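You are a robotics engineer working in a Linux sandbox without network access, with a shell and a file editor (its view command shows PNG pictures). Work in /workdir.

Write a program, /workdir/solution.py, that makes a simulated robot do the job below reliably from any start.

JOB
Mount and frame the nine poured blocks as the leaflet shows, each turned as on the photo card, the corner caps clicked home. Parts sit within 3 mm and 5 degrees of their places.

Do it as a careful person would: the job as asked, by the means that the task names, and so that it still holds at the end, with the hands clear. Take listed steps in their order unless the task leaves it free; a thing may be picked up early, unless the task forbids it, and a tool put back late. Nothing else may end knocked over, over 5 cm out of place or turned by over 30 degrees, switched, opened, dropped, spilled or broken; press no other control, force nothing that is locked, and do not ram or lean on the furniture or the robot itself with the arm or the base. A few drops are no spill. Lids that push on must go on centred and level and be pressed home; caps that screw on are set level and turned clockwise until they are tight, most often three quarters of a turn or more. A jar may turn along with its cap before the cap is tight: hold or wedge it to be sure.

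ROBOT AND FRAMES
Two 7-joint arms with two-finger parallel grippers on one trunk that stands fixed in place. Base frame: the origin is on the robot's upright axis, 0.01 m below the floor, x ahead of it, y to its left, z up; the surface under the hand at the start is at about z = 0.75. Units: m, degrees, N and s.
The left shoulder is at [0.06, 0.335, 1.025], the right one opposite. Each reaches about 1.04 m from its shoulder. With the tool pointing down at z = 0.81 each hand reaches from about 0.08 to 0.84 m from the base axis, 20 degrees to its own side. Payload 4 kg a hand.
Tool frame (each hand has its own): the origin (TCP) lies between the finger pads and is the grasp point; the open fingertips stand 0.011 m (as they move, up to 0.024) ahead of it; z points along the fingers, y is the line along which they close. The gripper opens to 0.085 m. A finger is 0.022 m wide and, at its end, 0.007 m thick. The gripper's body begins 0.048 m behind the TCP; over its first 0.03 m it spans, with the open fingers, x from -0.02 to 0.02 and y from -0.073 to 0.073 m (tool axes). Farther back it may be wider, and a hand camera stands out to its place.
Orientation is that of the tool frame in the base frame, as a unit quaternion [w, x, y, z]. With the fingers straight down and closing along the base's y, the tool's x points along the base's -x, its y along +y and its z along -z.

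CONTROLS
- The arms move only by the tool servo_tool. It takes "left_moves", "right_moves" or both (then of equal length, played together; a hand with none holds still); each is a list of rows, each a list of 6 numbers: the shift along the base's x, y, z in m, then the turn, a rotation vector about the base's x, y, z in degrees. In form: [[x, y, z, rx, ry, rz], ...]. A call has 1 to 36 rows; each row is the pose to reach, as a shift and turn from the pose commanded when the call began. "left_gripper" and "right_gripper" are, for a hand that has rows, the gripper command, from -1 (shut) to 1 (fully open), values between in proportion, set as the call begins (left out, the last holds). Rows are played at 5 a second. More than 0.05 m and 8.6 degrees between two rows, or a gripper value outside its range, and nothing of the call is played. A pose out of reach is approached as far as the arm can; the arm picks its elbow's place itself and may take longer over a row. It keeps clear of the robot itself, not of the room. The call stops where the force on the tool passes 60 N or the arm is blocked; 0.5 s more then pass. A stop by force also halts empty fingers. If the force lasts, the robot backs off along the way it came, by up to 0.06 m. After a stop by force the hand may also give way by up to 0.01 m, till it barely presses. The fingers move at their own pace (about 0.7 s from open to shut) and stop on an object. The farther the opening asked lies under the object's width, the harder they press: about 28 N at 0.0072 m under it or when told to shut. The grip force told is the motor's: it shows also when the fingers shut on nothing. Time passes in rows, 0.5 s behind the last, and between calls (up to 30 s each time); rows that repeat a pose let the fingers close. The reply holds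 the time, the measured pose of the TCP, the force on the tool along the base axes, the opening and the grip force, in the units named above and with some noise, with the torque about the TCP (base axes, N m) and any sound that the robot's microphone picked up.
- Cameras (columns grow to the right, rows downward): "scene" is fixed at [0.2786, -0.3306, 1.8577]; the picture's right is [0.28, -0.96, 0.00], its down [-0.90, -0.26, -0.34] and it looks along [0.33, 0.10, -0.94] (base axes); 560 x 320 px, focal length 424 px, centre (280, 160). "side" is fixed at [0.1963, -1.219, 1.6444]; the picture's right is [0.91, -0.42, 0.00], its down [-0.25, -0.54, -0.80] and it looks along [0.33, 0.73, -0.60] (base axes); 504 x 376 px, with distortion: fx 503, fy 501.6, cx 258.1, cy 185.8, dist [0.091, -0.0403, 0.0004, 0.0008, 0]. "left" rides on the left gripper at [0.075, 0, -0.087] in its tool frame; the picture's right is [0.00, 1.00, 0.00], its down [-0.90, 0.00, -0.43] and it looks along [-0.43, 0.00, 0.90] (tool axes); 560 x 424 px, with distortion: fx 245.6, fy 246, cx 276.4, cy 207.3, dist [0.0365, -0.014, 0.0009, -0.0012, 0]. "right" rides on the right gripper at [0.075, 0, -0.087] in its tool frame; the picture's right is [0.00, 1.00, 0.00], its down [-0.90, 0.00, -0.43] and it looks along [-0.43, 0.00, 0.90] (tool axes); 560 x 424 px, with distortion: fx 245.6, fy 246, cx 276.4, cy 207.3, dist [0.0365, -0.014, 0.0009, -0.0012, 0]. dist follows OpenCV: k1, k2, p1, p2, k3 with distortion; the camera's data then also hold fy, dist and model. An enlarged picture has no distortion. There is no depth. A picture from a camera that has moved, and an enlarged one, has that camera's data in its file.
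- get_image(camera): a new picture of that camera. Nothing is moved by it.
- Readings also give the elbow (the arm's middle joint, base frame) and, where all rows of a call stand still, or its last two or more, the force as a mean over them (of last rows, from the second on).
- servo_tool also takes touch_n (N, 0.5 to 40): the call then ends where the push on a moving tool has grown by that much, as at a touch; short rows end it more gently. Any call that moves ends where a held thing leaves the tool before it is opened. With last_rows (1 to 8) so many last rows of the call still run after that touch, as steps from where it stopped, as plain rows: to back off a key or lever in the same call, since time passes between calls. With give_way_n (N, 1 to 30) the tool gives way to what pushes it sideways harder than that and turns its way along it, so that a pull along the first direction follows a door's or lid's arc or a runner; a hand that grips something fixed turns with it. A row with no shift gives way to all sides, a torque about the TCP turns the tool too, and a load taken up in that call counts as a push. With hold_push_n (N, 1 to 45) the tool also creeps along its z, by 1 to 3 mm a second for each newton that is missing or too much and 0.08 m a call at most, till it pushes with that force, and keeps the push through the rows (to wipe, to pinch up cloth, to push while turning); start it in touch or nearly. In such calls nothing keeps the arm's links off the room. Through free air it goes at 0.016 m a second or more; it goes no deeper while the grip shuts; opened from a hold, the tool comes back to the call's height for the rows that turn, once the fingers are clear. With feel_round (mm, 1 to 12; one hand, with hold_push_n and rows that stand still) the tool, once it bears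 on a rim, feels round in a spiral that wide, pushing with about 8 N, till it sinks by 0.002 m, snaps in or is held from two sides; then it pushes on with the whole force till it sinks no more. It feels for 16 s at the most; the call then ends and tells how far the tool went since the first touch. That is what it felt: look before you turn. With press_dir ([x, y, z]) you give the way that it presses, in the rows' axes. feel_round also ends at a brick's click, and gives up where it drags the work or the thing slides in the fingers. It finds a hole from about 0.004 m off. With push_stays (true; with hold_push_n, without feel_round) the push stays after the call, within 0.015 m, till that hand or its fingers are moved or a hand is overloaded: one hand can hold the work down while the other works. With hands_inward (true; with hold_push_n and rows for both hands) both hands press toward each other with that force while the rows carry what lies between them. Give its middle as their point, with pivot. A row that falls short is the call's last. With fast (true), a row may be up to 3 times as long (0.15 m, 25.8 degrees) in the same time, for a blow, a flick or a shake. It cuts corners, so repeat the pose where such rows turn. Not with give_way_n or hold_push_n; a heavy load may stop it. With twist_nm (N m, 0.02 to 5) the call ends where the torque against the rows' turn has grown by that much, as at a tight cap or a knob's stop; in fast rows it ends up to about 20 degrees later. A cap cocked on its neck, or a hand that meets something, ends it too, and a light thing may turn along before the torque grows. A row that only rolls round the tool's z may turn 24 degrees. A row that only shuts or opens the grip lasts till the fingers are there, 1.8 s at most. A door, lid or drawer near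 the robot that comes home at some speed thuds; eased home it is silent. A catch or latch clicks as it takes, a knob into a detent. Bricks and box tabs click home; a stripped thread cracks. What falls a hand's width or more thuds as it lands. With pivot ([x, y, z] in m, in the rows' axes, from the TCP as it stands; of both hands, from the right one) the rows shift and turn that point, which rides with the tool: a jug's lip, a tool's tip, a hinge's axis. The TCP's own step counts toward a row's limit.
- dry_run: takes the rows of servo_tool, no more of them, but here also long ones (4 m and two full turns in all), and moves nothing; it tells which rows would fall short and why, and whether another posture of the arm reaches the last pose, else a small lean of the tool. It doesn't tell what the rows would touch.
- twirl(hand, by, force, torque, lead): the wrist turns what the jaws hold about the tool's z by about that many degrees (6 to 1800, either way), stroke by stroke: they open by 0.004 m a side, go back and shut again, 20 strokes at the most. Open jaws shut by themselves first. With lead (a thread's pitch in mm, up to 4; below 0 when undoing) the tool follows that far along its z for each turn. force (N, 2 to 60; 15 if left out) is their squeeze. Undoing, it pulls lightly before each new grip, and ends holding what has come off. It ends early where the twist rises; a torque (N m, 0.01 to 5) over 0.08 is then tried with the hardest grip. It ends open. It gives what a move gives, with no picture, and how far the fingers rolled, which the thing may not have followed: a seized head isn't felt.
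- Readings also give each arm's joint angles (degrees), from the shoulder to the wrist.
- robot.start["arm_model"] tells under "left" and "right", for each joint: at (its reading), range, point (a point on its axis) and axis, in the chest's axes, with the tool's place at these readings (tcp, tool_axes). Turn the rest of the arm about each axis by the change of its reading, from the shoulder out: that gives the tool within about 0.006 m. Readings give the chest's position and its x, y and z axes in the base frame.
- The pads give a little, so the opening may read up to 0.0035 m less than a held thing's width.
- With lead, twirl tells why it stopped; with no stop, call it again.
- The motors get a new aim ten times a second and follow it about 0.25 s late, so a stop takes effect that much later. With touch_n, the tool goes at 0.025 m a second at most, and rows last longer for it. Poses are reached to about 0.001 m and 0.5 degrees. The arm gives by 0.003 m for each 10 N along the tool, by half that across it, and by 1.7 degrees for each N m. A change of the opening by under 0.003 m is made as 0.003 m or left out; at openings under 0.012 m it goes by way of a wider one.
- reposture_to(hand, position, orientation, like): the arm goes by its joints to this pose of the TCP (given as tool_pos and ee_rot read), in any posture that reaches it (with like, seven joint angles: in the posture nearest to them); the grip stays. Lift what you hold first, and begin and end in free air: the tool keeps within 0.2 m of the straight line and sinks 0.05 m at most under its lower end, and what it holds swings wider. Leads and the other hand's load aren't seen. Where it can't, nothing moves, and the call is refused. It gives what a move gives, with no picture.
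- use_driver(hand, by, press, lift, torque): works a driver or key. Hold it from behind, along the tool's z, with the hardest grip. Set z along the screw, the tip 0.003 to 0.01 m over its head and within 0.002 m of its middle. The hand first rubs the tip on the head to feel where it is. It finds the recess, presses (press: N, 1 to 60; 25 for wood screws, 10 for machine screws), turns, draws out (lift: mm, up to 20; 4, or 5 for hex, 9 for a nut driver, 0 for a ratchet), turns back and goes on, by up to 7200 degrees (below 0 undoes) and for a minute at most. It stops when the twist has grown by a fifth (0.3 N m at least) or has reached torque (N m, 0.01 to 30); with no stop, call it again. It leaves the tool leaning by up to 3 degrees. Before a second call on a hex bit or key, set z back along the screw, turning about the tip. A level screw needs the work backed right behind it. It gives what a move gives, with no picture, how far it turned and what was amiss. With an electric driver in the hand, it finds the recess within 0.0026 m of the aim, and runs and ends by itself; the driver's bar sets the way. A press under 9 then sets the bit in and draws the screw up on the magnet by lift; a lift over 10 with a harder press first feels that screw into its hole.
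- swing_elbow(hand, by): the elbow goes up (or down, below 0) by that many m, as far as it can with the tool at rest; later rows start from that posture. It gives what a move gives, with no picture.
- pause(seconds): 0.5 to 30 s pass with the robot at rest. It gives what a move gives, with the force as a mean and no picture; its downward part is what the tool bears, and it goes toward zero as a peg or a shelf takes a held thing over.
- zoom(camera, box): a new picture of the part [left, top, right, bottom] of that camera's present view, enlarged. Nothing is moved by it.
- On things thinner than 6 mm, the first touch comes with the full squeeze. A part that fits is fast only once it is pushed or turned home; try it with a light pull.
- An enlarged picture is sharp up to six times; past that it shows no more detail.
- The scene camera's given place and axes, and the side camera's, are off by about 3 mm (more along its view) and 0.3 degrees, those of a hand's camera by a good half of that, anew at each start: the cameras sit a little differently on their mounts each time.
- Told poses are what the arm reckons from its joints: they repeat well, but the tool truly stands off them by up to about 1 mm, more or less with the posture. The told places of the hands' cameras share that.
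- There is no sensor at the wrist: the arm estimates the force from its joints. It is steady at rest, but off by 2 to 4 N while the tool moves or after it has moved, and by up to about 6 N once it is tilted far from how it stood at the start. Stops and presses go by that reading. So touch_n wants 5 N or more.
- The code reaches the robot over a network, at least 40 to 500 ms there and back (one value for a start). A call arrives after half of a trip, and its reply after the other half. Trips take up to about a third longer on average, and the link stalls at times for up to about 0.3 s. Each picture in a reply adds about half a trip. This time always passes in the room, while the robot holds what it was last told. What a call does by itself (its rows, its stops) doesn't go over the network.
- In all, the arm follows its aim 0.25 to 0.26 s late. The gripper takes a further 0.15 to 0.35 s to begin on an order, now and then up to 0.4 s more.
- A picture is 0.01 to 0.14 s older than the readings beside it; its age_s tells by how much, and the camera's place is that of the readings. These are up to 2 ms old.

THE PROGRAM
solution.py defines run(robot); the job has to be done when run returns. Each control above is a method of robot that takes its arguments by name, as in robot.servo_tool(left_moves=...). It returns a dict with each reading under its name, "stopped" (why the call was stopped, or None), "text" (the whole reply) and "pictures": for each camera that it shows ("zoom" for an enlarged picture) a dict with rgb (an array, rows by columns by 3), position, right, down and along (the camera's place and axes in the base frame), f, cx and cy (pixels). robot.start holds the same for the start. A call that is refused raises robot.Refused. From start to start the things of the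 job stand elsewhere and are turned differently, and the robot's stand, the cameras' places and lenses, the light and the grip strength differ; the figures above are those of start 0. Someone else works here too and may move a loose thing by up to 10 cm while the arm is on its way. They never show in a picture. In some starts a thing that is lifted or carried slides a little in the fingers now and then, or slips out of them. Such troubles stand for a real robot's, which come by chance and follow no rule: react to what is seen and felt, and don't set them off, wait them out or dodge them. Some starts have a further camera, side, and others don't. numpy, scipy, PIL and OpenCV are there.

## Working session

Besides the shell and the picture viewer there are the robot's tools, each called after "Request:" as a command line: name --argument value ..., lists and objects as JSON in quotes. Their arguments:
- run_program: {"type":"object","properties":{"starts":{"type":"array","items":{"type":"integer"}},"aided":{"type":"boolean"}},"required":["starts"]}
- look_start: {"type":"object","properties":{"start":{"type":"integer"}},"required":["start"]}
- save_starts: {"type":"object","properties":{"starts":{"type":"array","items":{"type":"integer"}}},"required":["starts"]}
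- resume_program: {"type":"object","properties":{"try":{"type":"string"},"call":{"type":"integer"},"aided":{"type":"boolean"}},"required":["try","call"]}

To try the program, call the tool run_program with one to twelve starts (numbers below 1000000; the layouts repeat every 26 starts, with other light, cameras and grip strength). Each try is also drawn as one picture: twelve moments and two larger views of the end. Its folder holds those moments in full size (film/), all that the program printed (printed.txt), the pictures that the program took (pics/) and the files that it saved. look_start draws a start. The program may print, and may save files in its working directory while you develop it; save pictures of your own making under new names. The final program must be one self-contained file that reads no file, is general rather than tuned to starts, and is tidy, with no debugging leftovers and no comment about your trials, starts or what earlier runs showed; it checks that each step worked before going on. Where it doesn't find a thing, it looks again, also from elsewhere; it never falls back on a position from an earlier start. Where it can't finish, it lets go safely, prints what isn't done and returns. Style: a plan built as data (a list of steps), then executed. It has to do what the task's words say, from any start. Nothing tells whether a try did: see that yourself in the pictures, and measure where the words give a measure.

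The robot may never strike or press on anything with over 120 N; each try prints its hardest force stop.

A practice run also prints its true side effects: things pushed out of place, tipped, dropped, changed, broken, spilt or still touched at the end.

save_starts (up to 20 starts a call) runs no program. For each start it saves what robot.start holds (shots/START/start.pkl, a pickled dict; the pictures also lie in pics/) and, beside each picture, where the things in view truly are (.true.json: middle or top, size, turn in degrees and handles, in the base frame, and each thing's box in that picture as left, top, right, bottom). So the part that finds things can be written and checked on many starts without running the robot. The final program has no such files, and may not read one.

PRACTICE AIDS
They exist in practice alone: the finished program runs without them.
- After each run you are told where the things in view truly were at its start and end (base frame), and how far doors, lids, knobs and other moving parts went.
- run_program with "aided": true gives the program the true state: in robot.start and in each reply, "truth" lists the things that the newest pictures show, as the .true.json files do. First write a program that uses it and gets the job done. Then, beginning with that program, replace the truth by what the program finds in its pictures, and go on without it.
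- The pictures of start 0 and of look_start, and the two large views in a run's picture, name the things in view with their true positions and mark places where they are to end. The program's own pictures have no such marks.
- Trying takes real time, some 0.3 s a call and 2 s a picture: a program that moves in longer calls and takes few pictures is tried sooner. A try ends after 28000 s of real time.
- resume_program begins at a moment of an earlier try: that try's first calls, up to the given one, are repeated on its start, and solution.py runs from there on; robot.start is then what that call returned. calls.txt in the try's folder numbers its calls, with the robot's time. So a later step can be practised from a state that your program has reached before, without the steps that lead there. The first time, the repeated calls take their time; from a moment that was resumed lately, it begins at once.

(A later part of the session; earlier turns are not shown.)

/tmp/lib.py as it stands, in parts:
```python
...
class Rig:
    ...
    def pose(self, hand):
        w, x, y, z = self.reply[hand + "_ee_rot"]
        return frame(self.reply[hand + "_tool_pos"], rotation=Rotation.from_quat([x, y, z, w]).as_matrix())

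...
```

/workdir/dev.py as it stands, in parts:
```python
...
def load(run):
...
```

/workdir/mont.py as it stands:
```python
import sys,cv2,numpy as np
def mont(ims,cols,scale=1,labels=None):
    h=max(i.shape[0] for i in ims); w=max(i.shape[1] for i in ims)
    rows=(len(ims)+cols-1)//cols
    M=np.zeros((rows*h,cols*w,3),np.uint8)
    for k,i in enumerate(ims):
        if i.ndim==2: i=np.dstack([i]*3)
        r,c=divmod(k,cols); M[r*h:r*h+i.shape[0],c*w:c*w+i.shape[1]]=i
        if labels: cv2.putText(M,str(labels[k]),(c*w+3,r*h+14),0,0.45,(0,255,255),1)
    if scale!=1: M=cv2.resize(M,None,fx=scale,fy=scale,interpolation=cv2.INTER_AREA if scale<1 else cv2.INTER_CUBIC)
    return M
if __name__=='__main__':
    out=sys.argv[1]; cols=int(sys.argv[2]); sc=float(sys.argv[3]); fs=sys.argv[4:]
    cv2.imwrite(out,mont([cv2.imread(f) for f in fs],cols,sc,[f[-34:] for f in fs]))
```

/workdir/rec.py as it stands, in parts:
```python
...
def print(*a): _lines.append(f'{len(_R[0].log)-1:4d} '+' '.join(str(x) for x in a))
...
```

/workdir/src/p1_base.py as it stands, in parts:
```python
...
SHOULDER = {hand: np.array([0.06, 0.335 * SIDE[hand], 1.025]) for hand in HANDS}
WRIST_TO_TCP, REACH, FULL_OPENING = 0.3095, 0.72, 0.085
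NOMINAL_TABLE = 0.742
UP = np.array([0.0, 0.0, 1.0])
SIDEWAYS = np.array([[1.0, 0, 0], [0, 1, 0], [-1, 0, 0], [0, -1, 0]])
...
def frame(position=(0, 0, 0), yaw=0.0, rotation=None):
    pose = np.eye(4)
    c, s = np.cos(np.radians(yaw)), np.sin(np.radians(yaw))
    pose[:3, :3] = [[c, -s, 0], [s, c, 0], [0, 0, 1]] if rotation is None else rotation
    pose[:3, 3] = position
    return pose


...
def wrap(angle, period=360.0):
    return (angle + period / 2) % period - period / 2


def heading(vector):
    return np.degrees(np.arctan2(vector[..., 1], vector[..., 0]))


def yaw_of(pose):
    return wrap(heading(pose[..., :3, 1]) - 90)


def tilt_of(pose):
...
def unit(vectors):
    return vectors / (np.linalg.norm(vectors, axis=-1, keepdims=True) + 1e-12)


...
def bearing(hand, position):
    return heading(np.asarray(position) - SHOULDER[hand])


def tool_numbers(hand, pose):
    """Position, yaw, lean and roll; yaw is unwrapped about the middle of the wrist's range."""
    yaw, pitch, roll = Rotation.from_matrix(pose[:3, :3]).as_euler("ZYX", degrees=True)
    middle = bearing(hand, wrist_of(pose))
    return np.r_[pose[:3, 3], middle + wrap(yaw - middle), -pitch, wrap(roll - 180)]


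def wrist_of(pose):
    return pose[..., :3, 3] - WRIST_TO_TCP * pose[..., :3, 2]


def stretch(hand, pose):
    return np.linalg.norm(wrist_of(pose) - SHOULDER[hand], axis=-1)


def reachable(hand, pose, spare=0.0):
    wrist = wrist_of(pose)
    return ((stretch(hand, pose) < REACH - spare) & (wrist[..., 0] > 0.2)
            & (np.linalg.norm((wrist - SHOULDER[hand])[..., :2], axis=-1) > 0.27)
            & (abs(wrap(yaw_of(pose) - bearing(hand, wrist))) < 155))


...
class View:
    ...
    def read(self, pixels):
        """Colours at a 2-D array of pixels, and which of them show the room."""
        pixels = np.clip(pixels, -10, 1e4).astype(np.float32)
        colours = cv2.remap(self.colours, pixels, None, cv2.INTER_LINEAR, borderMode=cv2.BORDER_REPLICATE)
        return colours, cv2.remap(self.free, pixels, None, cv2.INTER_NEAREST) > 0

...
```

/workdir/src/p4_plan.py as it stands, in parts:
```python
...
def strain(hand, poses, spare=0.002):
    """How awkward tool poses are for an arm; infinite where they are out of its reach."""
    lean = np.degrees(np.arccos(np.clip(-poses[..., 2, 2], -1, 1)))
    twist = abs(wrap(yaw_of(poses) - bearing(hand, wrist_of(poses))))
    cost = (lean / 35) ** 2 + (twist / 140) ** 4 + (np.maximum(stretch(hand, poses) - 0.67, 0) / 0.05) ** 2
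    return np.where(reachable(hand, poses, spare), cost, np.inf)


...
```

```bash
cd /workdir && cat src/p6_job.py src/p7_run.py; cat runs/007_start9/log.txt; ls runs/007_start9 runs/007_start9/pics
```

```text
# ---------------------------------------------------------------- handling

ENTRY = {"block": POCKET_DEPTH, "long rail": PIN_TOP - BOARD[2], "short rail": PIN_TOP - BOARD[2] - 0.007,
         "cap": PIN_TOP - BOARD[2] - 0.014}     # how far above its seat a part begins to engage


class Job(Bench):
    """The actions that the plan's steps name."""

    # -- choosing how

    def grasp_costs(self, part, poses, openings):
        """The cost of each grasp (poses, hands, grasps), and the widest opening that has room (poses, grasps)."""
        terrain = self.terrain(part)
        tight, roomy = terrain.widened(0.001), terrain.widened(0.004)
        tools = np.asarray(poses)[:, None] @ GRASPS[part.kind]
        penalty, widest = np.full(tools.shape[:2], np.inf), np.zeros(tools.shape[:2])
        for rank, opening in enumerate(openings):
            points = hand_points(opening)
            cost = np.where(tight.clearance(tools, points, self.table) < 0.0003, np.inf,
                            0.3 * rank + 1.0 * (roomy.clearance(tools, points, self.table) < 0.0003))
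            widest[cost < penalty] = opening
            penalty = np.minimum(penalty, cost)
        return strains(part.kind, poses) + penalty[:, None], widest

    def stops(self, part):
        """Poses on free stretches of the table where a part may be set down."""
        taken = self.terrain(part).widened(0.028)
        tall = Terrain(np.float32(self.fixtures.heights > 0.04)).widened(0.12)
        yaws = range(0, TURNS[part.kind], 15)
        spots = grid(np.arange(0.3, 0.8, 0.025), np.arange(-0.6, 0.6, 0.025), self.table).reshape(-1, 3)
        poses = np.array([frame(spot, yaw) for spot in spots for yaw in yaws])
        footprint = underside(SIZE[part.kind], spacing=0.03)
        return poses[(taken.clearance(poses, footprint, self.table) > 0) & (tall.clearance(poses, footprint, self.table) > 0)]

    def route(self, part, seat):
        """(cost, first transfer) of the easiest way to bring a part to its seat, with up to two stops."""
        width = SIZE[part.kind][1]
        seats = seatings(part.kind, seat)
        (first,), (openings,) = self.grasp_costs(part, [part.pose], width + np.array([0.016, 0.01, 0.005]))
        last, _ = self.grasp_costs(part, [at_height(self.board, self.table) @ s for s in seats], [width + 0.005])
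        total, stops = first + last, []
        if total.min() > 4:
            stops = self.stops(part)
        if len(stops):
            between = strains(part.kind, stops, 0.012)
            detour = sum(np.linalg.norm((stops - end)[:, :2, 3], axis=1) for end in (part.pose, self.board @ seat))
            onward = np.full(len(stops), np.inf)
            for _ in range(2):
                finish = np.minimum(last.min(0), (between + onward[:, None, None]).min(0))
                onward = (between + finish).min((1, 2)) + 3 + 2 * detour
            total = np.concatenate([total, first + between + onward[:, None, None]])
        total[:, 1 - HANDS.index(self.hand)] += 0.1
        end, hand, grasp = np.unravel_index(total.argmin(), total.shape)
        target = {"seat": seats[end]} if end < len(seats) else {"stop": stops[end - len(seats)]}
        return total.min(), Transfer(HANDS[hand], GRASPS[part.kind][grasp], openings[grasp], **target)

    # -- taking and leaving

    def confirm(self, part):
        """Measures a lying part from where the hand is; it must be where it was thought to be."""
        fit = self.measure(self.rig.view(self.hand, part.corners(0.012)), part, part.pose, LYING)
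        print("   confirm", round(fit.share, 2), fit.count, (to_twist(inverse(part.pose) @ fit.pose) * 1000).round(1))  #D
        if not fit.good(0.55):
            part.quality = 0.0
            raise Trouble("it isn't where it was")
        part.pose = fit.pose

    def pick(self, part, transfer):
        self.use(transfer.hand)
        hand, width = self.hand, SIZE[part.kind][1]
        if part.pose[2, 3] < self.table + 0.006:
            part.pose = at_height(part.pose, self.level[hand])
        self.travel(shifted(part.pose @ transfer.grasp, UP * 0.045), transfer.opening)
        self.confirm(part)
        target = part.pose @ transfer.grasp
        stopped = self.rig.move(hand, shifted(target, UP * 0.022), step=0.01)
        stopped = stopped or self.rig.move(hand, shifted(target, UP * 0.003), step=0.004, rest=1, touch_n=10)
        if stopped or self.rig.move(hand, target, step=0.002, touch_n=10):
            raise Trouble("the fingers met something")
        self.rig.rest(hand, 7, width - 0.009)
        if not -0.0045 < self.rig.opening(hand) - width < 0.002:
            raise Trouble("the fingers didn't close on it")
        error = inverse(self.tool()) @ target
        self.held = part
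        self.in_hand = from_twist(to_twist(error) * [1, 0, 1, 0, 1, 0]) @ inverse(transfer.grasp)
        print("   grip", self.rig.opening(hand), self.rig.reply[hand + "_grip_force"], (to_twist(error) * 1000).round(1))  #D

    def measure_held(self):
        """Measures how the part sits in the fingers; tells how far that is from what was assumed."""
        part = self.held
        view = self.rig.view(self.hand, part.corners(0.008, self.tool() @ self.in_hand))
        assumed = view.tool @ self.in_hand
        closing = abs(self.in_hand[1, :3]) > 0.7
        firm = self.measure(view, part, assumed, np.r_[0.001, 0.001, 0.0003, 0.3, 0.3, 0.5])
        slid = self.measure(view, part, assumed, np.r_[np.where(closing, 0.001, 0.004), np.where(closing, 8, 1)])
        change = np.linalg.norm(part.corners(pose=slid.pose) - part.corners(pose=assumed), axis=1).max()
        fit = slid if slid.share > firm.share + 0.12 or (change > 0.002 and part.kind != "cap") else firm
        print("   held", [(round(f.share, 2), f.count, (to_twist(inverse(assumed) @ f.pose) * 1000).round(1).tolist()) for f in (firm, slid)], fit is slid)  #D
        if not fit.good(0.5, 12):
            raise Trouble("it can't be made out in the fingers")
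        self.in_hand = inverse(view.tool) @ fit.pose
        return np.linalg.norm(part.corners(pose=fit.pose) - part.corners(pose=assumed), axis=1).max()

    def release(self):
        part, hand = self.held, self.hand
        part.pose, self.held = self.tool() @ self.in_hand, None
        self.rig.rest(hand, 6, SIZE[part.kind][1] + 0.005)
        self.rig.move(hand, shifted(self.tool(), UP * 0.04), step=0.008, rest=2)

    def set_down(self, pose):
        """Sets the held part down on the table."""
        part, pose = self.held, at_height(pose, self.level[self.hand])
        self.travel(shifted(pose @ inverse(self.in_hand), UP * 0.02))
        try:
            self.measure_held()
        except Trouble:
            part.quality = 0.0
        self.rig.move(self.hand, shifted(pose @ inverse(self.in_hand), UP * 0.01), step=0.004, touch_n=10)
        self.rig.move(self.hand, shifted(self.tool(), -UP * 0.016), step=0.001, touch_n=6)
        self.check_grip()
        self.release()
        part.pose = frame(np.r_[part.pose[:2, 3], pose[2, 3]], yaw_of(part.pose))

    def let_go(self):
        """Leaves the hand empty and above the things."""
        if self.held is not None:
            stops = self.stops(self.held)
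            stops = np.concatenate([stops @ frame(yaw=turn) for turn in range(0, 360, max(TURNS[self.held.kind], 45))])
            tools = stops @ inverse(self.in_hand)
            cost = strain(self.hand, tools) + 8 * np.linalg.norm((tools - self.tool())[:, :2, 3], axis=1)
            if np.isfinite(cost).any():
                return self.set_down(stops[cost.argmin()])
            self.rig.move(self.hand, at_height(self.tool(), self.table), step=0.003, touch_n=6)
            self.held.quality = 0.0
            self.release()
        elif self.tool()[2, 3] < self.table + 0.075:
            self.rig.rest(self.hand, 5, self.rig.opening(self.hand) + 0.006)
            self.rig.move(self.hand, at_height(self.tool(), self.table + 0.085), step=0.01)

    # -- fitting

    def sight_board(self, near):
        """Measures the board from where the hand is, most closely round a point on it."""
        views = [self.rig.view(self.hand), self.rig.view(self.hand, apply(self.board, near + CORNERS * [0.035, 0.035, 0.01]))]
        fit = self.fit_board(views, self.board, [0.004, 0.004, 0.0005, 0.02, 0.02, 2], (0.005, 0.003, 0.0015, 0.0008))
        print("   board", round(fit.share, 2), fit.count, (to_twist(inverse(self.board) @ fit.pose) * 1000).round(1))  #D
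        if fit.good(0.55, 30):
            self.set_board(fit.pose)
        return fit.good(0.55, 30)

    def hover(self, seat):
        """Holds the part short of its seat, where the camera sees both, and measures them."""
        part = self.held
        for _ in range(3):
            self.set_board(at_height(self.board, self.level[self.hand]))
            target = self.board @ seat @ inverse(self.in_hand)
            ahead = frame(yaw=yaw_of(target))[:3, 0]
            back = 0.03 + 0.0008 * tool_numbers(self.hand, target)[4]
            height = (0.042 if part.kind == "block" else 0.052) - seat[2, 3]
            self.travel(within_reach(self.hand, shifted(target, UP * height - back * ahead)))
            focus = (self.board @ seat)[:3, 3] + ahead * (SIZE[part.kind][0] - SIZE[part.kind][1]) / 2
            if self.sight_board(apply(inverse(self.board), focus)):
                return self.measure_held()
            self.find_board()
        raise Trouble("the board can't be made out")

    def align(self, goal, low):
        """Lowers the held part to just over its goal, correcting on the way what the arm falls short by."""
        part, height = self.held, low + 0.006
        for _ in range(9):
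            if self.rig.move(self.hand, shifted(goal, UP * height) @ inverse(self.in_hand), step=0.004, rest=3, touch_n=10):
                self.check_grip()
                raise Trouble("it met something on the way down")
            error = (part.corners(pose=self.tool() @ self.in_hand) - part.corners(pose=goal))[::2, :2]
            print("      align", round(height * 1000, 1), (error.mean(0) * 1000).round(2), round(abs(error).max() * 1000, 2))  #D
            if height < low + 0.002 and np.linalg.norm(error, axis=1).max() < (0.0005 if "rail" in part.kind else 0.0003):
                return
            height = low + (height - low) * 0.5

    def insert(self, seat):
        """Puts the held part into its seat; tells whether it went in."""
        part, hand = self.held, self.hand
        self.hover(seat)
        goal = self.board @ seat
        target = goal @ inverse(self.in_hand)
        room = self.terrain().clearance(target, hand_points(SIZE[part.kind][1] + 0.004), self.table)
        if not reachable(hand, target, -0.006) or room < -0.001:
            raise Trouble("it sits badly in the fingers")
        self.rig.move(hand, at_height(target, max(self.tool()[2, 3], target[2, 3] + 0.024)), step=0.012)
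        for _ in range(3):
            self.align(goal, ENTRY[part.kind] + 0.0015)
            if self.measure_held() < 0.0006:
                break
        stopped = None
        if "rail" in part.kind:
            stopped = self.rig.move(hand, shifted(self.tool(), -UP * 0.008), step=0.001, rest=2, touch_n=7)
            self.check_grip()
            if self.measure_held() > 0.0025 or stopped:
                self.rig.move(hand, shifted(self.tool(), UP * 0.02), step=0.004)
                return False
        above = (self.tool() @ self.in_hand)[2, 3] - goal[2, 3]
        stopped = self.rig.move(hand, shifted(self.tool(), -UP * (above + 0.003)), step=0.001, rest=1, touch_n=7)
        self.check_grip()
        above = (self.tool() @ self.in_hand)[2, 3] - goal[2, 3]
        print("   down", round(above * 1000, 1), bool(stopped), self.rig.force(hand))  #D
        if part.kind == "cap":
            if above < ENTRY["cap"] - 0.0015:
                self.press()
                self.rig.view(hand, part.corners(0.02, goal))  #D
                return True
        elif above < 0.0016:
            return True
        self.rig.move(hand, shifted(self.tool(), UP * (ENTRY[part.kind] + 0.01)), step=0.004)
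        return False

    def press(self):
        """Presses straight down, harder and harder, till there is a click; tells whether there was one."""
        for _ in range(20):
            self.rig.play(self.hand, [[0, 0, -0.0005, 0, 0, 0], [0, 0, -0.001, 0, 0, 0]])
            print("      press", self.tool()[:3, 3], self.rig.force(self.hand), {k: v for k, v in self.rig.reply.items() if not k.startswith(("left", "right", "chest", "t", "pic"))})  #D
            if "click" in self.rig.reply["text"] or self.rig.force(self.hand)[2] > 48:
                break
        clicked = "click" in self.rig.reply["text"]
        self.rig.play(self.hand, [[0, 0, 0.0003 * max(self.rig.force(self.hand)[2], 0), 0, 0, 0]] * 2)
        return clicked

    def sits(self, part, seat):
        """Whether a look shows the part in its seat."""
        goal = self.board @ seat
        view = self.rig.view(self.hand, part.corners(0.012, goal))
        fit = self.measure(view, part, goal, [0.003, 0.003, 0.002, 3, 3, 3])
        error = part.corners(pose=fit.pose) - part.corners(pose=goal)
        print("   sits", round(fit.share, 2), fit.count, (to_twist(inverse(goal) @ fit.pose) * 1000).round(1))  #D
        part.pose = fit.pose
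        return fit.good(0.4) and abs(error[:, :2]).max() < 0.002 and error[:, 2].max() < 0.0025

    def slide_board(self, shift):
        """Slides the board along the table, by a block in its pocket or by the empty pocket."""
        inward = apply(inverse(self.board), [0, 0, 0])[0] > 0
        empty = (1 if inward else 7) in self.empty_pockets()
        if empty:
            point = POCKETS[1 if inward else 7] + [0.017 if inward else -0.017, 0, 0.0004]
            grasps = np.array([self.board @ finger_pose(point, 180 * inward, lean, 0.02) for lean in LEANS[:5]])
            stroke = shift + unit(shift) * (POCKET / 2 - 0.016)
        else:
            grasps = np.concatenate([part.pose @ GRASPS["block"] for part in self.parts
                                     if part.seat is not None and part.tile in (1, 4, 7)])
            stroke = shift + unit(shift) * 0.001
        cost = np.array([strain(hand, grasps) + strain(hand, frame(stroke) @ grasps) for hand in HANDS])
        if not np.isfinite(cost.min()):
            raise Trouble("the board is out of reach")
        hand, grasp = np.unravel_index(cost.argmin(), cost.shape)
        self.use(HANDS[hand])
        hand, grasp = self.hand, inverse(self.board) @ grasps[grasp]
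        self.set_board(at_height(self.board, self.level[hand]))
        opening = 0.02 if empty else SIZE["block"][1] + 0.007
        self.travel(shifted(self.board @ grasp, UP * 0.045), opening)
        if not self.sight_board(grasp[:3, 3] * [1, 1, 0] + UP * BOARD[2]):
            raise Trouble("the board isn't where it was")
        self.rig.move(hand, shifted(self.board @ grasp, UP * 0.02), step=0.01)
        self.rig.move(hand, self.board @ grasp, step=0.002, rest=2, touch_n=7)
        if self.tool()[2, 3] - (self.board @ grasp)[2, 3] > 0.0015:
            raise Trouble("the fingers met something")
        if not empty:
            self.rig.rest(hand, 7, SIZE["block"][1] - 0.009)
        before = self.tool()
        self.rig.move(hand, shifted(before, stroke), step=0.004, rest=2, touch_n=25)
        self.set_board(shifted(self.board, (self.tool() - before)[:3, 3] * [1, 1, 0] - stroke + shift))
        self.rig.play(hand, [np.r_[-unit(shift) * 0.001, 0, 0, 0]] * 6, opening)
        self.rig.move(hand, shifted(self.tool(), UP * 0.06), step=0.01, rest=3)
        if not self.sight_board(grasp[:3, 3] * [1, 1, 0] + UP * BOARD[2]):
            self.find_board()

    # -- the steps

    def get_ready(self, _step):
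        for hand in HANDS:
            self.rig.unfold(hand)
        self.hand = HANDS[1]
        self.use(HANDS[0])

    def look_round(self, _step):
        self.find_board()
        self.table = self.board[2, 3]
        self.level = dict.fromkeys(HANDS, self.table)
        self.find_card()
        self.survey()
        self.home = self.board

    def tune_camera(self, step):
        try:
            self.calibrate_hand(step.hand)
        except Trouble:
            self.let_go()
            self.find_board()
            raise

    def draw_board_in(self, _step):
        """Draws the board toward the robot just as far as is needed to reach all its seats."""
        def comfortable(board, spare):
            return all(strains(step.kind, [board @ seat for seat in seatings(step.kind, step.seat)], spare).min() < 3
                       for step in make_plan() if step.kind)

        for _ in range(3):
            if comfortable(self.board, 0.008):
                return
            inward = self.board[:3, 0] * -np.sign(self.board[0, 0])
            self.slide_board(next((inward * way for way in np.arange(0.01, 0.3, 0.005)
                                   if comfortable(shifted(self.board, inward * way), 0.018)), inward * 0.1))
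        raise Trouble("the board stays out of reach")

    def put_board_back(self, _step):
        way = (self.home - self.board)[:3, 3] * [1, 1, 0]
        if np.linalg.norm(way) > 0.04:
            self.slide_board(way - 0.025 * unit(way))

    def mount(self, step):
        """Brings a part to its seat, taking it anew on the way where one grasp can't do it."""
        for _ in range(6):
            if not any(part.quality for part in self.loose(step.kind, step.tile)):
                self.seek(step.kind, step.tile)
            options = [(*self.route(part, step.seat), part) for part in self.loose(step.kind, step.tile) if part.quality]
            cost, transfer, part = min(options, key=lambda option: option[0])
            print("  route", round(cost, 1), transfer.hand, tool_numbers(transfer.hand, part.pose @ transfer.grasp).round(3), round(transfer.opening, 3), "stop" if transfer.seat is None else "seat")  #D
            if not np.isfinite(cost):
                raise Trouble("it can't be taken")
            self.pick(part, transfer)
            if transfer.seat is None:
                self.set_down(transfer.stop)
                continue
            if not any(self.insert(transfer.seat) for _ in range(3)):
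                raise Trouble("it doesn't go in")
            self.release()
            if not self.sits(part, transfer.seat) and part.kind != "cap":
                raise Trouble("it doesn't sit right")
            part.seat = transfer.seat
            return self.set_board(self.board)
        raise Trouble("no grasp brings it to its seat")


# ---------------------------------------------------------------- the plan

@dataclass
class Step:
    name: str
    action: str
    hand: str = None
    kind: str = None
    tile: int = None
    seat: np.ndarray = None     # in the board's frame
    tries: int = 4


def make_plan():
    """The leaflet's steps: the blocks row by row, the long rails, the short rails, the caps."""
    def mount(name, kind, position, yaw=0, tile=None):
        return Step(name, "mount", kind=kind, tile=tile, seat=frame(position, yaw), tries=10)

    rows, columns = ("top", "middle", "bottom"), ("left", "middle", "right")
    plan = [Step("unfold the arms", "get_ready"), Step("find the board, the card and the parts", "look_round")]
    plan += [Step(f"calibrate the {hand} camera", "tune_camera", hand) for hand in HANDS[::-1]]
    plan += [Step("bring the board within reach", "draw_board_in")]
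    plan += [mount(f"{rows[tile // 3]} {columns[tile % 3]} block", "block", pocket, tile=tile)
             for tile, pocket in enumerate(POCKETS)]
    plan += [mount(f"{columns[1 - side]} rail", "long rail", [0, side * PIN_Y, BOARD[2]]) for side in (1, -1)]
    plan += [mount(f"{rows[1 - end]} rail", "short rail", [end * PIN_X, 0, BOARD[2]], 90) for end in (1, -1)]
    plan += [mount(f"{rows[2 * (k // 2)]} {columns[2 * (k % 2)]} cap", "cap", pin + UP * (BOARD[2] + SIZE["long rail"][2]))
             for k, pin in enumerate(PINS)]
    plan += [Step("put the board back", "put_board_back")]
    return plan


def carry_out(job, step, refused):
    """Tries a step till it works; tells whether it did."""
    for _ in range(step.tries):
        try:
            job.let_go()
            print(step.name, job.rig.reply["time_s"])  #D
            getattr(job, step.action)(step)
            return True
        except (Trouble, refused) as trouble:
            print(f"{step.name}: {trouble}")
    return False


def run(robot):
    job, plan = Job(robot), make_plan()
    while plan and carry_out(job, plan[0], robot.Refused):
        plan.pop(0)
    for action in (job.let_go, job.park):
        try:
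            action()
        except (Trouble, robot.Refused) as trouble:
            print(f"while clearing the hands: {trouble}")
    print("Not done: " + "; ".join(step.name for step in plan) if plan else "The picture is mounted and framed.")
   0 unfold the arms 0.0
   3 find the board, the card and the parts 19.0
  27 calibrate the left camera 81.1
  42 calibrate the right camera 117.5
  58 bring the board within reach 158.6
  58 top left block 158.6
  58   route 0.5 right [  0.426  -0.317   0.76  169.818  -0.002  -0.003] 0.061 seat
  60    confirm 1.0 142 [ 0.2 -0.6 -1.9  2.3 -0.6  1. ]
  64    grip 0.0448 23.9 [ 0.4  0.3  0.5  6.1 -6.9 -5.5]
  66    !! {'right hand out of reach, approached as far as the arm can': 'row 25 (row 25: joint 7 at its end (1 is at the shoulder); short by 0.01 m and 7.0 degrees)'}
  69    board 0.91 367 [ 0.1  0.  -0.1 -0.1  0.2 -0.1]
  70    held [(0.9, 80, [-0.0, 0.5, 0.2, 5.9, -5.0, 4.2]), (0.94, 84, [-0.0, -0.1, 0.8, -30.6, -5.4, -0.7])] False
  71    !! {'right hand out of reach, approached as far as the arm can': 'row 1 (row 1: joint 7 at its end (1 is at the shoulder); short by 0.012 m and 7.0 degrees)'}
  72    !! {'right hand out of reach, approached as far as the arm can': 'row 1 (row 1: joint 7 at its end (1 is at the shoulder); short by 0.004 m and 2.0 degrees)'}
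  72       align 10.5 [-78.96 -85.29] 121.61
  73    !! {'right hand out of reach, approached as far as the arm can': 'row 1 (row 1: joint 7 at its end (1 is at the shoulder); short by 0.004 m and 2.0 degrees)'}
  73       align 7.5 [-78.96 -85.29] 121.61
  74    !! {'right hand out of reach, approached as far as the arm can': 'row 1 (row 1: joint 7 at its end (1 is at the shoulder); short by 0.004 m and 2.0 degrees)'}
  74       align 6.0 [-78.96 -85.29] 121.61
  75    !! {'right hand out of reach, approached as far as the arm can': 'row 1 (row 1: joint 7 at its end (1 is at the shoulder); short by 0.004 m and 2.0 degrees)'}
  75       align 5.2 [-78.96 -85.29] 121.61
  76    !! {'right hand out of reach, approached as far as the arm can': 'row 1 (row 1: joint 7 at its end (1 is at the shoulder); short by 0.004 m and 2.0 degrees)'}
  76       align 4.9 [-78.96 -85.29] 121.61
  77    !! {'right hand out of reach, approached as far as the arm can': 'row 1 (row 1: joint 7 at its end (1 is at the shoulder); short by 0.004 m and 2.0 degrees)'}
  77       align 4.7 [-78.96 -85.29] 121.61
  78    !! {'right hand out of reach, approached as far as the arm can': 'row 1 (row 1: joint 7 at its end (1 is at the shoulder); short by 0.004 m and 2.0 degrees)'}
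  78       align 4.6 [-78.96 -85.29] 121.61
  79    !! {'right hand out of reach, approached as far as the arm can': 'row 1 (row 1: joint 7 at its end (1 is at the shoulder); short by 0.004 m and 2.0 degrees)'}
  79       align 4.5 [-78.96 -85.29] 121.61
  80    !! {'right hand out of reach, approached as far as the arm can': 'row 1 (row 1: joint 7 at its end (1 is at the shoulder); short by 0.004 m and 2.0 degrees)'}
  80       align 4.5 [-78.96 -85.29] 121.61
  81    held [(0.9, 80, [0.0, 0.1, 0.0, 5.0, -1.9, -0.4]), (0.93, 83, [0.0, -0.6, 0.8, -34.6, -3.4, -5.8])] False
  83    down 1.5 False [-3.2  0.6  7.7]
  86    sits 0.0 0 [   5.1   19.    -9.4  280.1 -216.9  276.5]
  86 top left block: it doesn't sit right
  86 top left block 203.6
  86   route inf right [ 0.713 -0.072  0.765 11.973 14.344 14.424] 0.0 seat
  86 top left block: it can't be taken
  86 top left block 203.6
  86   route inf right [ 0.713 -0.072  0.765 11.973 14.344 14.424] 0.0 seat
  86 top left block: it can't be taken
  86 top left block 203.6
  86   route inf right [ 0.713 -0.072  0.765 11.973 14.344 14.424] 0.0 seat
  86 top left block: it can't be taken
  86 top left block 203.6
  86   route inf right [ 0.713 -0.072  0.765 11.973 14.344 14.424] 0.0 seat
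  86 top left block: it can't be taken
  86 top left block 203.6
  86   route inf right [ 0.713 -0.072  0.765 11.973 14.344 14.424] 0.0 seat
  86 top left block: it can't be taken
  86 top left block 203.6
  86   route inf right [ 0.713 -0.072  0.765 11.973 14.344 14.424] 0.0 seat
  86 top left block: it can't be taken
  86 top left block 203.6
  86   route inf right [ 0.713 -0.072  0.765 11.973 14.344 14.424] 0.0 seat
  86 top left block: it can't be taken
  86 top left block 203.6
  86   route inf right [ 0.713 -0.072  0.765 11.973 14.344 14.424] 0.0 seat
  86 top left block: it can't be taken
  86 top left block 203.6
  86   route inf right [ 0.713 -0.072  0.765 11.973 14.344 14.424] 0.0 seat
  86 top left block: it can't be taken
  87 Not done: top left block; top middle block; top right block; middle left block; middle middle block; middle right block; bottom left block; bottom middle block; bottom right block; left rail; right rail; top rail; bottom rail; top left cap; top right cap; bottom left cap; bottom right cap; put the board back
runs/007_start9:
calls.txt
film
film.png
log.txt
pics
printed.txt
rec.pkl
solution.py

runs/007_start9/pics:
000_left.json
000_left.png
000_right.json
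000_right.png
000_scene.json
000_scene.png
000_side.json
000_side.png
008_right.json
008_right.png
010_right.json
010_right.png
013_right.json
013_right.png
014_zoom.json
014_zoom.png
016_right.json
016_right.png
019_right.json
019_right.png
022_right.json
022_right.png
025_right.json
025_right.png
029_left.json
029_left.png
032_left.json
032_left.png
035_left.json
035_left.png
038_left.json
038_left.png
048_left.json
048_left.png
050_left.json
050_left.png
053_left.json
053_left.png
055_left.json
055_left.png
058_left.json
058_left.png
068_right.json
068_right.png
071_right.json
071_right.png
074_right.json
074_right.png
076_right.json
076_right.png
079_right.json
079_right.png
081_zoom.json
081_zoom.png
091_right.json
091_right.png
092_zoom.json
092_zoom.png
093_zoom.json
093_zoom.png
105_zoom.json
105_zoom.png
111_zoom.json
111_zoom.png
```

```bash
cd /workdir && cat > t1.py <<'E'
from dev import *
log=load('runs/007_start9')
am=log[0][2]['arm_model']
print({k:(v if k!='joints' else None) for k,v in am['right'].items()} if isinstance(am['right'],dict) else am['right'])
print(am['right'].get('joints'))
for i,(n,a,o) in enumerate(log):
    if isinstance(o,str) or 'left_tool_pos' not in o: continue
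    h='right' if ('right_moves' in a or a.get('hand')=='right') else 'left'
    w,x,y,z=o[h+'_ee_rot']; P=frame(o[h+'_tool_pos'],rotation=Rotation.from_quat([x,y,z,w]).as_matrix())
    t=tool_numbers(h,P)
    if i<73: print(i,h,t.round(2),'tw',round(wrap(t[3]-bearing(h,wrist_of(P))),1),o[h+'_joint angles'],o[h+'_elbow'])
print(log[66][2]['text'])
E
python3 t1.py
```

```text
{'at': [36.36, 28.43, 69.89, 85.14, -26.68, 84.81, -146.37], 'range': [[-175.0, 175.0], [-126.0, 126.0], [-175.0, 175.0], [2.0, 145.0], [-175.0, 175.0], [-117.0, 117.0], [-175.0, 175.0]], 'point': [[0.06, -0.33, -0.1284], [0.0632, -0.3343, 0.0], [0.1476, -0.2801, 0.185], [0.2312, -0.2158, 0.3672], [0.4071, -0.3258, 0.3459], [0.4951, -0.384, 0.3365], [0.4955, -0.384, 0.1691]], 'axis': [[0.0, 0.0, 1.0], [-0.5928, 0.8053, 0.0], [-0.3834, -0.2822, -0.8794], [0.4613, 0.7664, -0.447], [-0.8298, 0.551, 0.0885], [0.5532, 0.833, 0.0002], [-0.0018, 0.0009, 1.0]], 'slides': [False, False, False, False, False, False, False], 'tcp': [0.4957, -0.3842, 0.027], 'tool_axes': [[-1.0, -0.0007, -0.0018], [-0.0007, 1.0, -0.0009], [0.0018, -0.0009, -1.0]]}
None
0 left [   0.45    0.11    1.08 -180.     -0.      0.  ] tw -149.5 [11.7, 21.0, -27.2, 77.1, 9.5, 84.1, 141.6] [0.2059, 0.306, 1.4189]
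1 right [ 0.46 -0.38  1.05  0.   -0.    0.  ] tw 6.4 [-3.9, 13.4, 4.5, 90.4, -1.1, 76.3, 8.5] [0.157, -0.342, 1.4342]
2 left [ 0.46  0.38  1.05 -0.11 -0.11  0.11] tw -6.4 [-4.6, 13.3, 3.3, 90.4, -0.7, 76.3, 8.1] [0.157, 0.3428, 1.434]
3 left [ 0.33  0.56  1.06 19.92  0.34 -0.06] tw -20.1 [-25.2, 6.3, 17.6, 97.6, -2.1, 76.2, 23.4] [0.1012, 0.355, 1.443]
4 right [ 0.51 -0.1   1.05 12.2  24.98  0.12] tw -20.3 [24.6, 11.0, -8.6, 98.7, 13.7, 47.5, -27.6] [0.134, -0.302, 1.438]
6 right [ 0.63 -0.23  1.01 80.04 20.12 -0.05] tw 79.5 [-20.0, 41.7, -42.1, 65.1, 8.3, 73.5, 66.0] [0.318, -0.4308, 1.3421]
8 right [ 0.6  -0.44  1.12 -0.07 47.9   0.16] tw 18.9 [-52.5, 7.4, -36.3, 105.6, -23.1, 24.1, 35.6] [0.0858, -0.3739, 1.4429]
11 right [ 0.62 -0.43  1.03  0.2  32.05 -0.3 ] tw 13.5 [-31.0, 18.8, -22.4, 97.5, 2.1, 33.5, 10.3] [0.171, -0.404, 1.424]
13 right [ 0.62 -0.13  1.03  0.17 32.05 -0.17] tw -27.2 [20.2, 22.0, -9.1, 91.4, 27.7, 41.1, -44.6] [0.2091, -0.2809, 1.415]
15 right [ 0.45 -0.13  1.03 -0.14 21.68  0.14] tw -36.7 [23.5, 7.7, -13.7, 105.9, 19.1, 50.4, -47.1] [0.1121, -0.3131, 1.4421]
17 right [ 0.45 -0.43  1.03  0.   22.37  0.  ] tw 19.1 [-6.8, -0.1, 13.6, 114.3, -10.7, 45.1, 26.5] [0.0602, -0.336, 1.4459]
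19 right [  0.33  -0.56   1.06 -20.04   0.04  -0.23] tw 19.6 [-18.5, 6.5, 24.9, 97.4, -2.6, 76.6, 23.9] [0.1059, -0.352, 1.443]
20 left [ 0.62  0.43  1.03  0.26 31.94 -0.07] tw -13.2 [-12.3, 17.1, 2.7, 98.1, -14.9, 34.6, 24.3] [0.1798, 0.362, 1.4269]
22 left [ 0.62  0.13  1.03  0.04 31.94 -0.13] tw 27.3 [35.5, 21.6, 12.8, 91.8, 13.0, 38.4, -32.9] [0.19, 0.244, 1.4159]
24 left [ 0.45  0.13  1.03  0.1  22.01  0.1 ] tw 36.9 [44.5, 6.8, 9.7, 106.8, 15.1, 49.3, -43.3] [0.0999, 0.2978, 1.4419]
26 left [ 0.45  0.43  1.03  0.14 22.01 -0.14] tw -19.0 [15.9, -0.4, 36.4, 114.5, -10.3, 45.6, 26.5] [0.0631, 0.336, 1.4459]
28 left [ 0.54 -0.09  0.8  87.73 -0.08 -0.08] tw 128.8 [56.0, 60.8, 37.6, 59.9, -34.8, 69.1, -109.2] [0.2718, 0.0281, 1.2259]
29 left [ 0.54 -0.09  0.78 87.73 -0.08 -0.08] tw 128.8 [55.8, 62.3, 37.0, 60.5, -35.4, 67.2, -108.9] [0.2761, 0.024, 1.2171]
30 left [ 0.54 -0.09  0.78 87.73 -0.08 -0.08] tw 128.8 [55.7, 62.8, 36.7, 60.6, -35.5, 66.4, -108.8] [0.2771, 0.0231, 1.2139]
31 left [ 0.54 -0.09  0.78 87.73 -0.08 -0.08] tw 128.8 [55.7, 62.8, 36.7, 60.6, -35.5, 66.4, -108.8] [0.2771, 0.0231, 1.2139]
32 left [ 0.54 -0.09  0.78 87.73 -0.08 -0.24] tw 128.9 [55.8, 62.3, 36.8, 60.5, -35.3, 67.0, -108.9] [0.2759, 0.0239, 1.217]
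33 left [  0.61  -0.11   0.83 -39.23  10.23   0.36] tw -0.1 [43.3, 58.4, 11.8, 53.1, -11.5, 59.2, 6.2] [0.3249, 0.088, 1.2439]
35 left [   0.65   -0.07    0.85 -113.82   19.68    0.24] tw -87.8 [22.4, 68.8, -14.7, 29.3, -6.0, 81.1, 87.0] [0.4241, 0.1859, 1.1778]
37 left [  0.57  -0.08   0.82 -38.91  42.    -0.34] tw -0.1 [21.9, 48.1, -24.5, 106.7, -40.4, -20.1, 50.9] [0.3511, 0.2189, 1.3082]
39 left [  0.58  -0.09   0.95 -39.06  22.34  -0.16] tw -0.1 [53.3, 40.0, 27.3, 75.2, -25.7, 47.7, 18.0] [0.2279, 0.1149, 1.3451]
41 left [ 0.58 -0.16  0.85 35.97 19.81 -0.14] tw 88.0 [62.5, 71.4, 51.2, 31.1, -28.4, 83.0, -76.3] [0.2521, -0.022, 1.154]
43 left [ 0.33  0.56  1.06 20.04  0.13  0.09] tw -19.7 [20.2, 12.4, 74.5, 98.6, -12.2, 78.1, 36.5] [0.154, 0.3059, 1.434]
44 right [  0.54  -0.11   0.81 -92.27   0.24  -0.08] tw -117.6 [35.4, 45.6, 18.4, 87.0, -16.9, 50.4, -103.4] [0.3091, -0.1599, 1.318]
45 right [  0.54  -0.11   0.79 -92.27  -0.49   0.15] tw -117.1 [34.5, 47.0, 17.5, 88.2, -18.0, 47.3, -102.2] [0.3181, -0.1601, 1.3101]
46 right [  0.54  -0.11   0.78 -92.11  -0.08  -0.08] tw -117.2 [34.7, 48.3, 17.5, 88.1, -18.2, 46.4, -102.4] [0.3221, -0.1549, 1.3029]
47 right [  0.54  -0.11   0.78 -92.11  -0.08  -0.08] tw -117.2 [34.8, 48.3, 17.5, 88.2, -18.2, 46.4, -102.4] [0.3221, -0.1549, 1.3029]
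48 right [  0.54  -0.11   0.79 -92.11  -0.08  -0.08] tw -117.2 [34.9, 47.3, 17.9, 87.8, -17.8, 47.7, -102.6] [0.3181, -0.1571, 1.3089]
49 right [ 0.6  -0.16  0.83 17.91 10.21 -0.1 ] tw -0.4 [11.2, 42.3, -10.7, 89.3, 11.7, 39.2, -9.0] [0.338, -0.2811, 1.3371]
51 right [  0.61  -0.09   0.85 -56.62  19.99   0.04] tw -90.9 [45.6, 51.1, 24.0, 70.6, 1.8, 59.6, -87.7] [0.2949, -0.099, 1.287]
53 right [ 0.55 -0.17  0.82 18.05 41.77  0.13] tw -0.1 [50.1, 46.1, 46.7, 134.0, 38.8, -43.9, -49.7] [0.2617, -0.0998, 1.313]
55 right [ 0.57 -0.17  0.94 18.27 21.97  0.09] tw 0.0 [54.5, 29.2, 53.8, 104.2, 137.7, -41.8, -142.3] [0.189, -0.164, 1.389]
57 right [ 0.65 -0.21  0.85 93.15 20.28 -0.15] tw 91.2 [13.7, 51.8, 25.1, 69.7, 137.2, -70.1, -65.6] [0.384, -0.2571, 1.2829]
59 right [  0.43  -0.32   0.81 169.67  -0.24   0.09] tw 166.7 [19.7, 30.7, 23.9, 120.9, 157.6, -32.4, 10.0] [0.267, -0.2623, 1.3852]
61 right [  0.43  -0.32   0.78 170.13  -0.13   0.22] tw 167.2 [17.3, 34.2, 21.1, 121.9, 154.8, -27.9, 13.0] [0.2889, -0.2639, 1.371]
62 right [  0.43  -0.32   0.76 170.13  -0.25   0.21] tw 167.0 [15.9, 36.7, 19.0, 122.5, 152.8, -24.7, 14.6] [0.3049, -0.2661, 1.3609]
63 right [  0.43  -0.32   0.76 169.56   0.15  -0.33] tw 167.1 [15.0, 37.1, 18.4, 122.2, 152.2, -24.8, 15.0] [0.308, -0.2701, 1.359]
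64 right [  0.43  -0.32   0.76 169.56   0.26  -0.32] tw 167.1 [15.0, 37.1, 18.4, 122.2, 152.2, -24.8, 15.1] [0.308, -0.2701, 1.359]
65 right [  0.43  -0.32   0.81 169.56   0.15  -0.33] tw 167.1 [19.9, 30.3, 24.7, 120.6, 157.0, -33.6, 10.9] [0.2641, -0.263, 1.387]
66 right [  0.63  -0.17   0.81 -21.2    0.13  -0.09] tw -37.5 [47.2, 82.3, 97.8, 72.0, 95.1, -99.6, -175.4] [0.3531, -0.0319, 1.075]
67 right [  0.63  -0.17   0.81 -21.2    0.13  -0.09] tw -37.5 [47.2, 82.3, 97.8, 72.1, 95.1, -99.6, -175.3] [0.3531, -0.0319, 1.075]
71 right [  0.63  -0.17   0.81 -21.2    0.13  -0.09] tw -37.5 [47.2, 82.3, 97.8, 72.1, 95.1, -99.6, -175.3] [0.3531, -0.0319, 1.075]
72 right [  0.63  -0.17   0.81 -21.2    0.13  -0.09] tw -37.5 [47.2, 82.3, 97.8, 72.1, 95.1, -99.6, -175.3] [0.3531, -0.0319, 1.075]
time_s: 178.0
left_tool_pos: [0.3301, 0.5599, 1.0597]
left_ee_rot: [-0.001, 0.985, 0.174, 0.001]
left_wrist_force: [-0.7, -2.5, -0.3]
left_moment: [0.29, -0.14, -0.07]
left_width: 0.0
left_grip_force: 19.5
left_joint angles: [20.1, 12.4, 74.4, 98.6, -12.2, 78.1, 36.4]
left_elbow: [0.154, 0.306, 1.434]
right_tool_pos: [0.6335, -0.1677, 0.812]
right_ee_rot: [0.001, 0.983, -0.184, 0.001]
right_wrist_force: [-2.5, -0.7, 0.3]
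right_moment: [0.04, -0.38, 0.02]
right_width: 0.0448
right_grip_force: 23.4
right_joint angles: [47.2, 82.3, 97.8, 72.0, 95.1, -99.6, -175.4]
right_elbow: [0.3531, -0.0319, 1.075]
right hand out of reach, approached as far as the arm can: row 25 (row 25: joint 7 at its end (1 is at the shoulder); short by 0.01 m and 7.0 degrees)
right joints allow a turn about the tool's z of: [0.0, -350.0]
chest position: [0.0001, -0.0001, 1.0248]
chest axes: [[1.0, 0.0001, 0.0], [-0.0001, 1.0, 0.0], [0.0, 0.0, 1.0]]
```

```bash
cd /workdir && python3 - <<'E'
import re
p='src/p1_base.py'; s=open(p).read()
s=s.replace('''WRIST_TO_TCP, REACH, FULL_OPENING = 0.3095, 0.72, 0.085''','''UPPER_ARM, FOREARM, WRIST_TO_TCP, REACH, FULL_OPENING = 0.421, 0.314, 0.3095, 0.72, 0.085''')
s=s.replace('''def yaw_of(pose):
    return wrap(heading(pose[..., :3, 1]) - 90)
''','''def yaw_of(pose):
    """Where the x axis of an upright part, or of a tool with its fingers down, points."""
    return wrap(heading(pose[..., :3, 1]) - 90 * np.sign(pose[..., 2, 2]))
''')
s=s.replace('''def reachable(hand, pose, spare=0.0):
    wrist = wrist_of(pose)
    return ((stretch(hand, pose) < REACH - spare) & (wrist[..., 0] > 0.2)
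            & (np.linalg.norm((wrist - SHOULDER[hand])[..., :2], axis=-1) > 0.27)
            & (abs(wrap(yaw_of(pose) - bearing(hand, wrist))) < 155))
''','''def wrist_angles(hand, pose):
    """With the elbow up: how far the tool is bent down from the forearm's line, and the last joint's angle."""
    arm = wrist_of(pose) - SHOULDER[hand]
    length, outward = np.linalg.norm(arm, axis=-1, keepdims=True), unit(arm * [1, 1, 0])
    rise = np.arcsin(arm[..., 2:] / length) - np.arccos(
        np.clip((FOREARM ** 2 + length ** 2 - UPPER_ARM ** 2) / (2 * FOREARM * length), -1, 1))
    forearm, below = np.cos(rise) * outward + np.sin(rise) * UP, np.sin(rise) * outward - np.cos(rise) * UP
    bend = np.arcsin(np.clip((pose[..., :3, 2] * below).sum(-1), -1, 1))
    return np.degrees(bend), heading((forearm[..., None] * pose[..., :3, :3]).sum(-2))


def reachable(hand, pose, spare=0.0):
    wrist = wrist_of(pose)
    bend, twist = wrist_angles(hand, pose)
    return ((stretch(hand, pose) < REACH - spare) & (wrist[..., 0] > 0.2)
            & (np.linalg.norm((wrist - SHOULDER[hand])[..., :2], axis=-1) > 0.27)
            & (bend > LEAST_BEND + 200 * spare) & (abs(twist) < 152 - 500 * spare)
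            & (abs(wrap(yaw_of(pose) - bearing(hand, wrist))) < 170))
''')
s=s.replace("NOMINAL_TABLE = 0.742\n","LEAST_BEND = 17.0     # degrees; a straighter wrist may flip over\nNOMINAL_TABLE = 0.742\n")
open(p,'w').write(s)
p='src/p4_plan.py'; s=open(p).read()
s=s.replace('''    twist = abs(wrap(yaw_of(poses) - bearing(hand, wrist_of(poses))))
    cost = (lean / 35) ** 2 + (twist / 140) ** 4 + (np.maximum(stretch(hand, poses) - 0.67, 0) / 0.05) ** 2
''','''    bend, twist = wrist_angles(hand, poses)
    cost = ((lean / 35) ** 2 + (twist / 135) ** 4 + (np.maximum(stretch(hand, poses) - 0.67, 0) / 0.05) ** 2
            + (np.maximum(30 - bend, 0) / 15) ** 2)
''')
open(p,'w').write(s)
E
cat > t1.py <<'E'
from dev import *
import sys
for run in sys.argv[1:]:
  log=load(run)
  for i,(n,a,o) in enumerate(log):
    if isinstance(o,str) or 'left_tool_pos' not in o: continue
    h='right' if ('right_moves' in a or a.get('hand')=='right') else 'left'
    w,x,y,z=o[h+'_ee_rot']; P=frame(o[h+'_tool_pos'],rotation=Rotation.from_quat([x,y,z,w]).as_matrix())
    t=tool_numbers(h,P); b,tw=wrist_angles(h,P)
    if i<58: print(i,h,t.round(2),'tw',round(wrap(t[3]-bearing(h,wrist_of(P))),1),'model',round(b),round(tw),o[h+'_joint angles'][4:])
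E
python3 t1.py runs/007_start9; grep -rh "out of reach" runs/00*/rec.pkl -a -o | sort | uniq -c
```

```text
0 left [   0.45    0.11    1.08 -180.     -0.      0.  ] tw -149.5 model 84 -149 [9.5, 84.1, 141.6]
1 right [ 0.46 -0.38  1.05  0.   -0.    0.  ] tw 6.4 model 76 6 [-1.1, 76.3, 8.5]
2 left [ 0.46  0.38  1.05 -0.11 -0.11  0.11] tw -6.4 model 76 -6 [-0.7, 76.3, 8.1]
3 left [ 0.33  0.56  1.06 19.92  0.34 -0.06] tw -20.1 model 76 -20 [-2.1, 76.2, 23.4]
4 right [ 0.51 -0.1   1.05 12.2  24.98  0.12] tw -20.3 model 46 -26 [13.7, 47.5, -27.6]
6 right [ 0.63 -0.23  1.01 80.04 20.12 -0.05] tw 79.5 model 65 84 [8.3, 73.5, 66.0]
8 right [ 0.6  -0.44  1.12 -0.07 47.9   0.16] tw 18.9 model 21 44 [-23.1, 24.1, 35.6]
11 right [ 0.62 -0.43  1.03  0.2  32.05 -0.3 ] tw 13.5 model 33 22 [2.1, 33.5, 10.3]
13 right [ 0.62 -0.13  1.03  0.17 32.05 -0.17] tw -27.2 model 36 -41 [27.7, 41.1, -44.6]
15 right [ 0.45 -0.13  1.03 -0.14 21.68  0.14] tw -36.7 model 47 -45 [19.1, 50.4, -47.1]
17 right [ 0.45 -0.43  1.03  0.   22.37  0.  ] tw 19.1 model 44 25 [-10.7, 45.1, 26.5]
19 right [  0.33  -0.56   1.06 -20.04   0.04  -0.23] tw 19.6 model 76 20 [-2.6, 76.6, 23.9]
20 left [ 0.62  0.43  1.03  0.26 31.94 -0.07] tw -13.2 model 33 -22 [-14.9, 34.6, 24.3]
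22 left [ 0.62  0.13  1.03  0.04 31.94 -0.13] tw 27.3 model 37 41 [13.0, 38.4, -32.9]
24 left [ 0.45  0.13  1.03  0.1  22.01  0.1 ] tw 36.9 model 47 46 [15.1, 49.3, -43.3]
26 left [ 0.45  0.43  1.03  0.14 22.01 -0.14] tw -19.0 model 44 -25 [-10.3, 45.6, 26.5]
28 left [ 0.54 -0.09  0.8  87.73 -0.08 -0.08] tw 128.8 model 64 129 [-34.8, 69.1, -109.2]
29 left [ 0.54 -0.09  0.78 87.73 -0.08 -0.08] tw 128.8 model 62 129 [-35.4, 67.2, -108.9]
30 left [ 0.54 -0.09  0.78 87.73 -0.08 -0.08] tw 128.8 model 61 129 [-35.5, 66.4, -108.8]
31 left [ 0.54 -0.09  0.78 87.73 -0.08 -0.08] tw 128.8 model 61 129 [-35.5, 66.4, -108.8]
32 left [ 0.54 -0.09  0.78 87.73 -0.08 -0.24] tw 128.9 model 62 129 [-35.3, 67.0, -108.9]
33 left [  0.61  -0.11   0.83 -39.23  10.23   0.36] tw -0.1 model 59 0 [-11.5, 59.2, 6.2]
35 left [   0.65   -0.07    0.85 -113.82   19.68    0.24] tw -87.8 model 69 -90 [-6.0, 81.1, 87.0]
37 left [  0.57  -0.08   0.82 -38.91  42.    -0.34] tw -0.1 model -14 -178 [-40.4, -20.1, 50.9]
39 left [  0.58  -0.09   0.95 -39.06  22.34  -0.16] tw -0.1 model 45 0 [-25.7, 47.7, 18.0]
41 left [ 0.58 -0.16  0.85 35.97 19.81 -0.14] tw 88.0 model 69 90 [-28.4, 83.0, -76.3]
43 left [ 0.33  0.56  1.06 20.04  0.13  0.09] tw -19.7 model 76 -20 [-12.2, 78.1, 36.5]
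44 right [  0.54  -0.11   0.81 -92.27   0.24  -0.08] tw -117.6 model 49 -118 [-16.9, 50.4, -103.4]
45 right [  0.54  -0.11   0.79 -92.27  -0.49   0.15] tw -117.1 model 46 -117 [-18.0, 47.3, -102.2]
46 right [  0.54  -0.11   0.78 -92.11  -0.08  -0.08] tw -117.2 model 45 -117 [-18.2, 46.4, -102.4]
47 right [  0.54  -0.11   0.78 -92.11  -0.08  -0.08] tw -117.2 model 45 -117 [-18.2, 46.4, -102.4]
48 right [  0.54  -0.11   0.79 -92.11  -0.08  -0.08] tw -117.2 model 46 -117 [-17.8, 47.7, -102.6]
49 right [ 0.6  -0.16  0.83 17.91 10.21 -0.1 ] tw -0.4 model 39 -1 [11.7, 39.2, -9.0]
51 right [  0.61  -0.09   0.85 -56.62  19.99   0.04] tw -90.9 model 55 -102 [1.8, 59.6, -87.7]
53 right [ 0.55 -0.17  0.82 18.05 41.77  0.13] tw -0.1 model -32 180 [38.8, -43.9, -49.7]
55 right [ 0.57 -0.17  0.94 18.27 21.97  0.09] tw 0.0 model 33 0 [137.7, -41.8, -142.3]
57 right [ 0.65 -0.21  0.85 93.15 20.28 -0.15] tw 91.2 model 55 102 [137.2, -70.1, -65.6]
     42 out of reach
```

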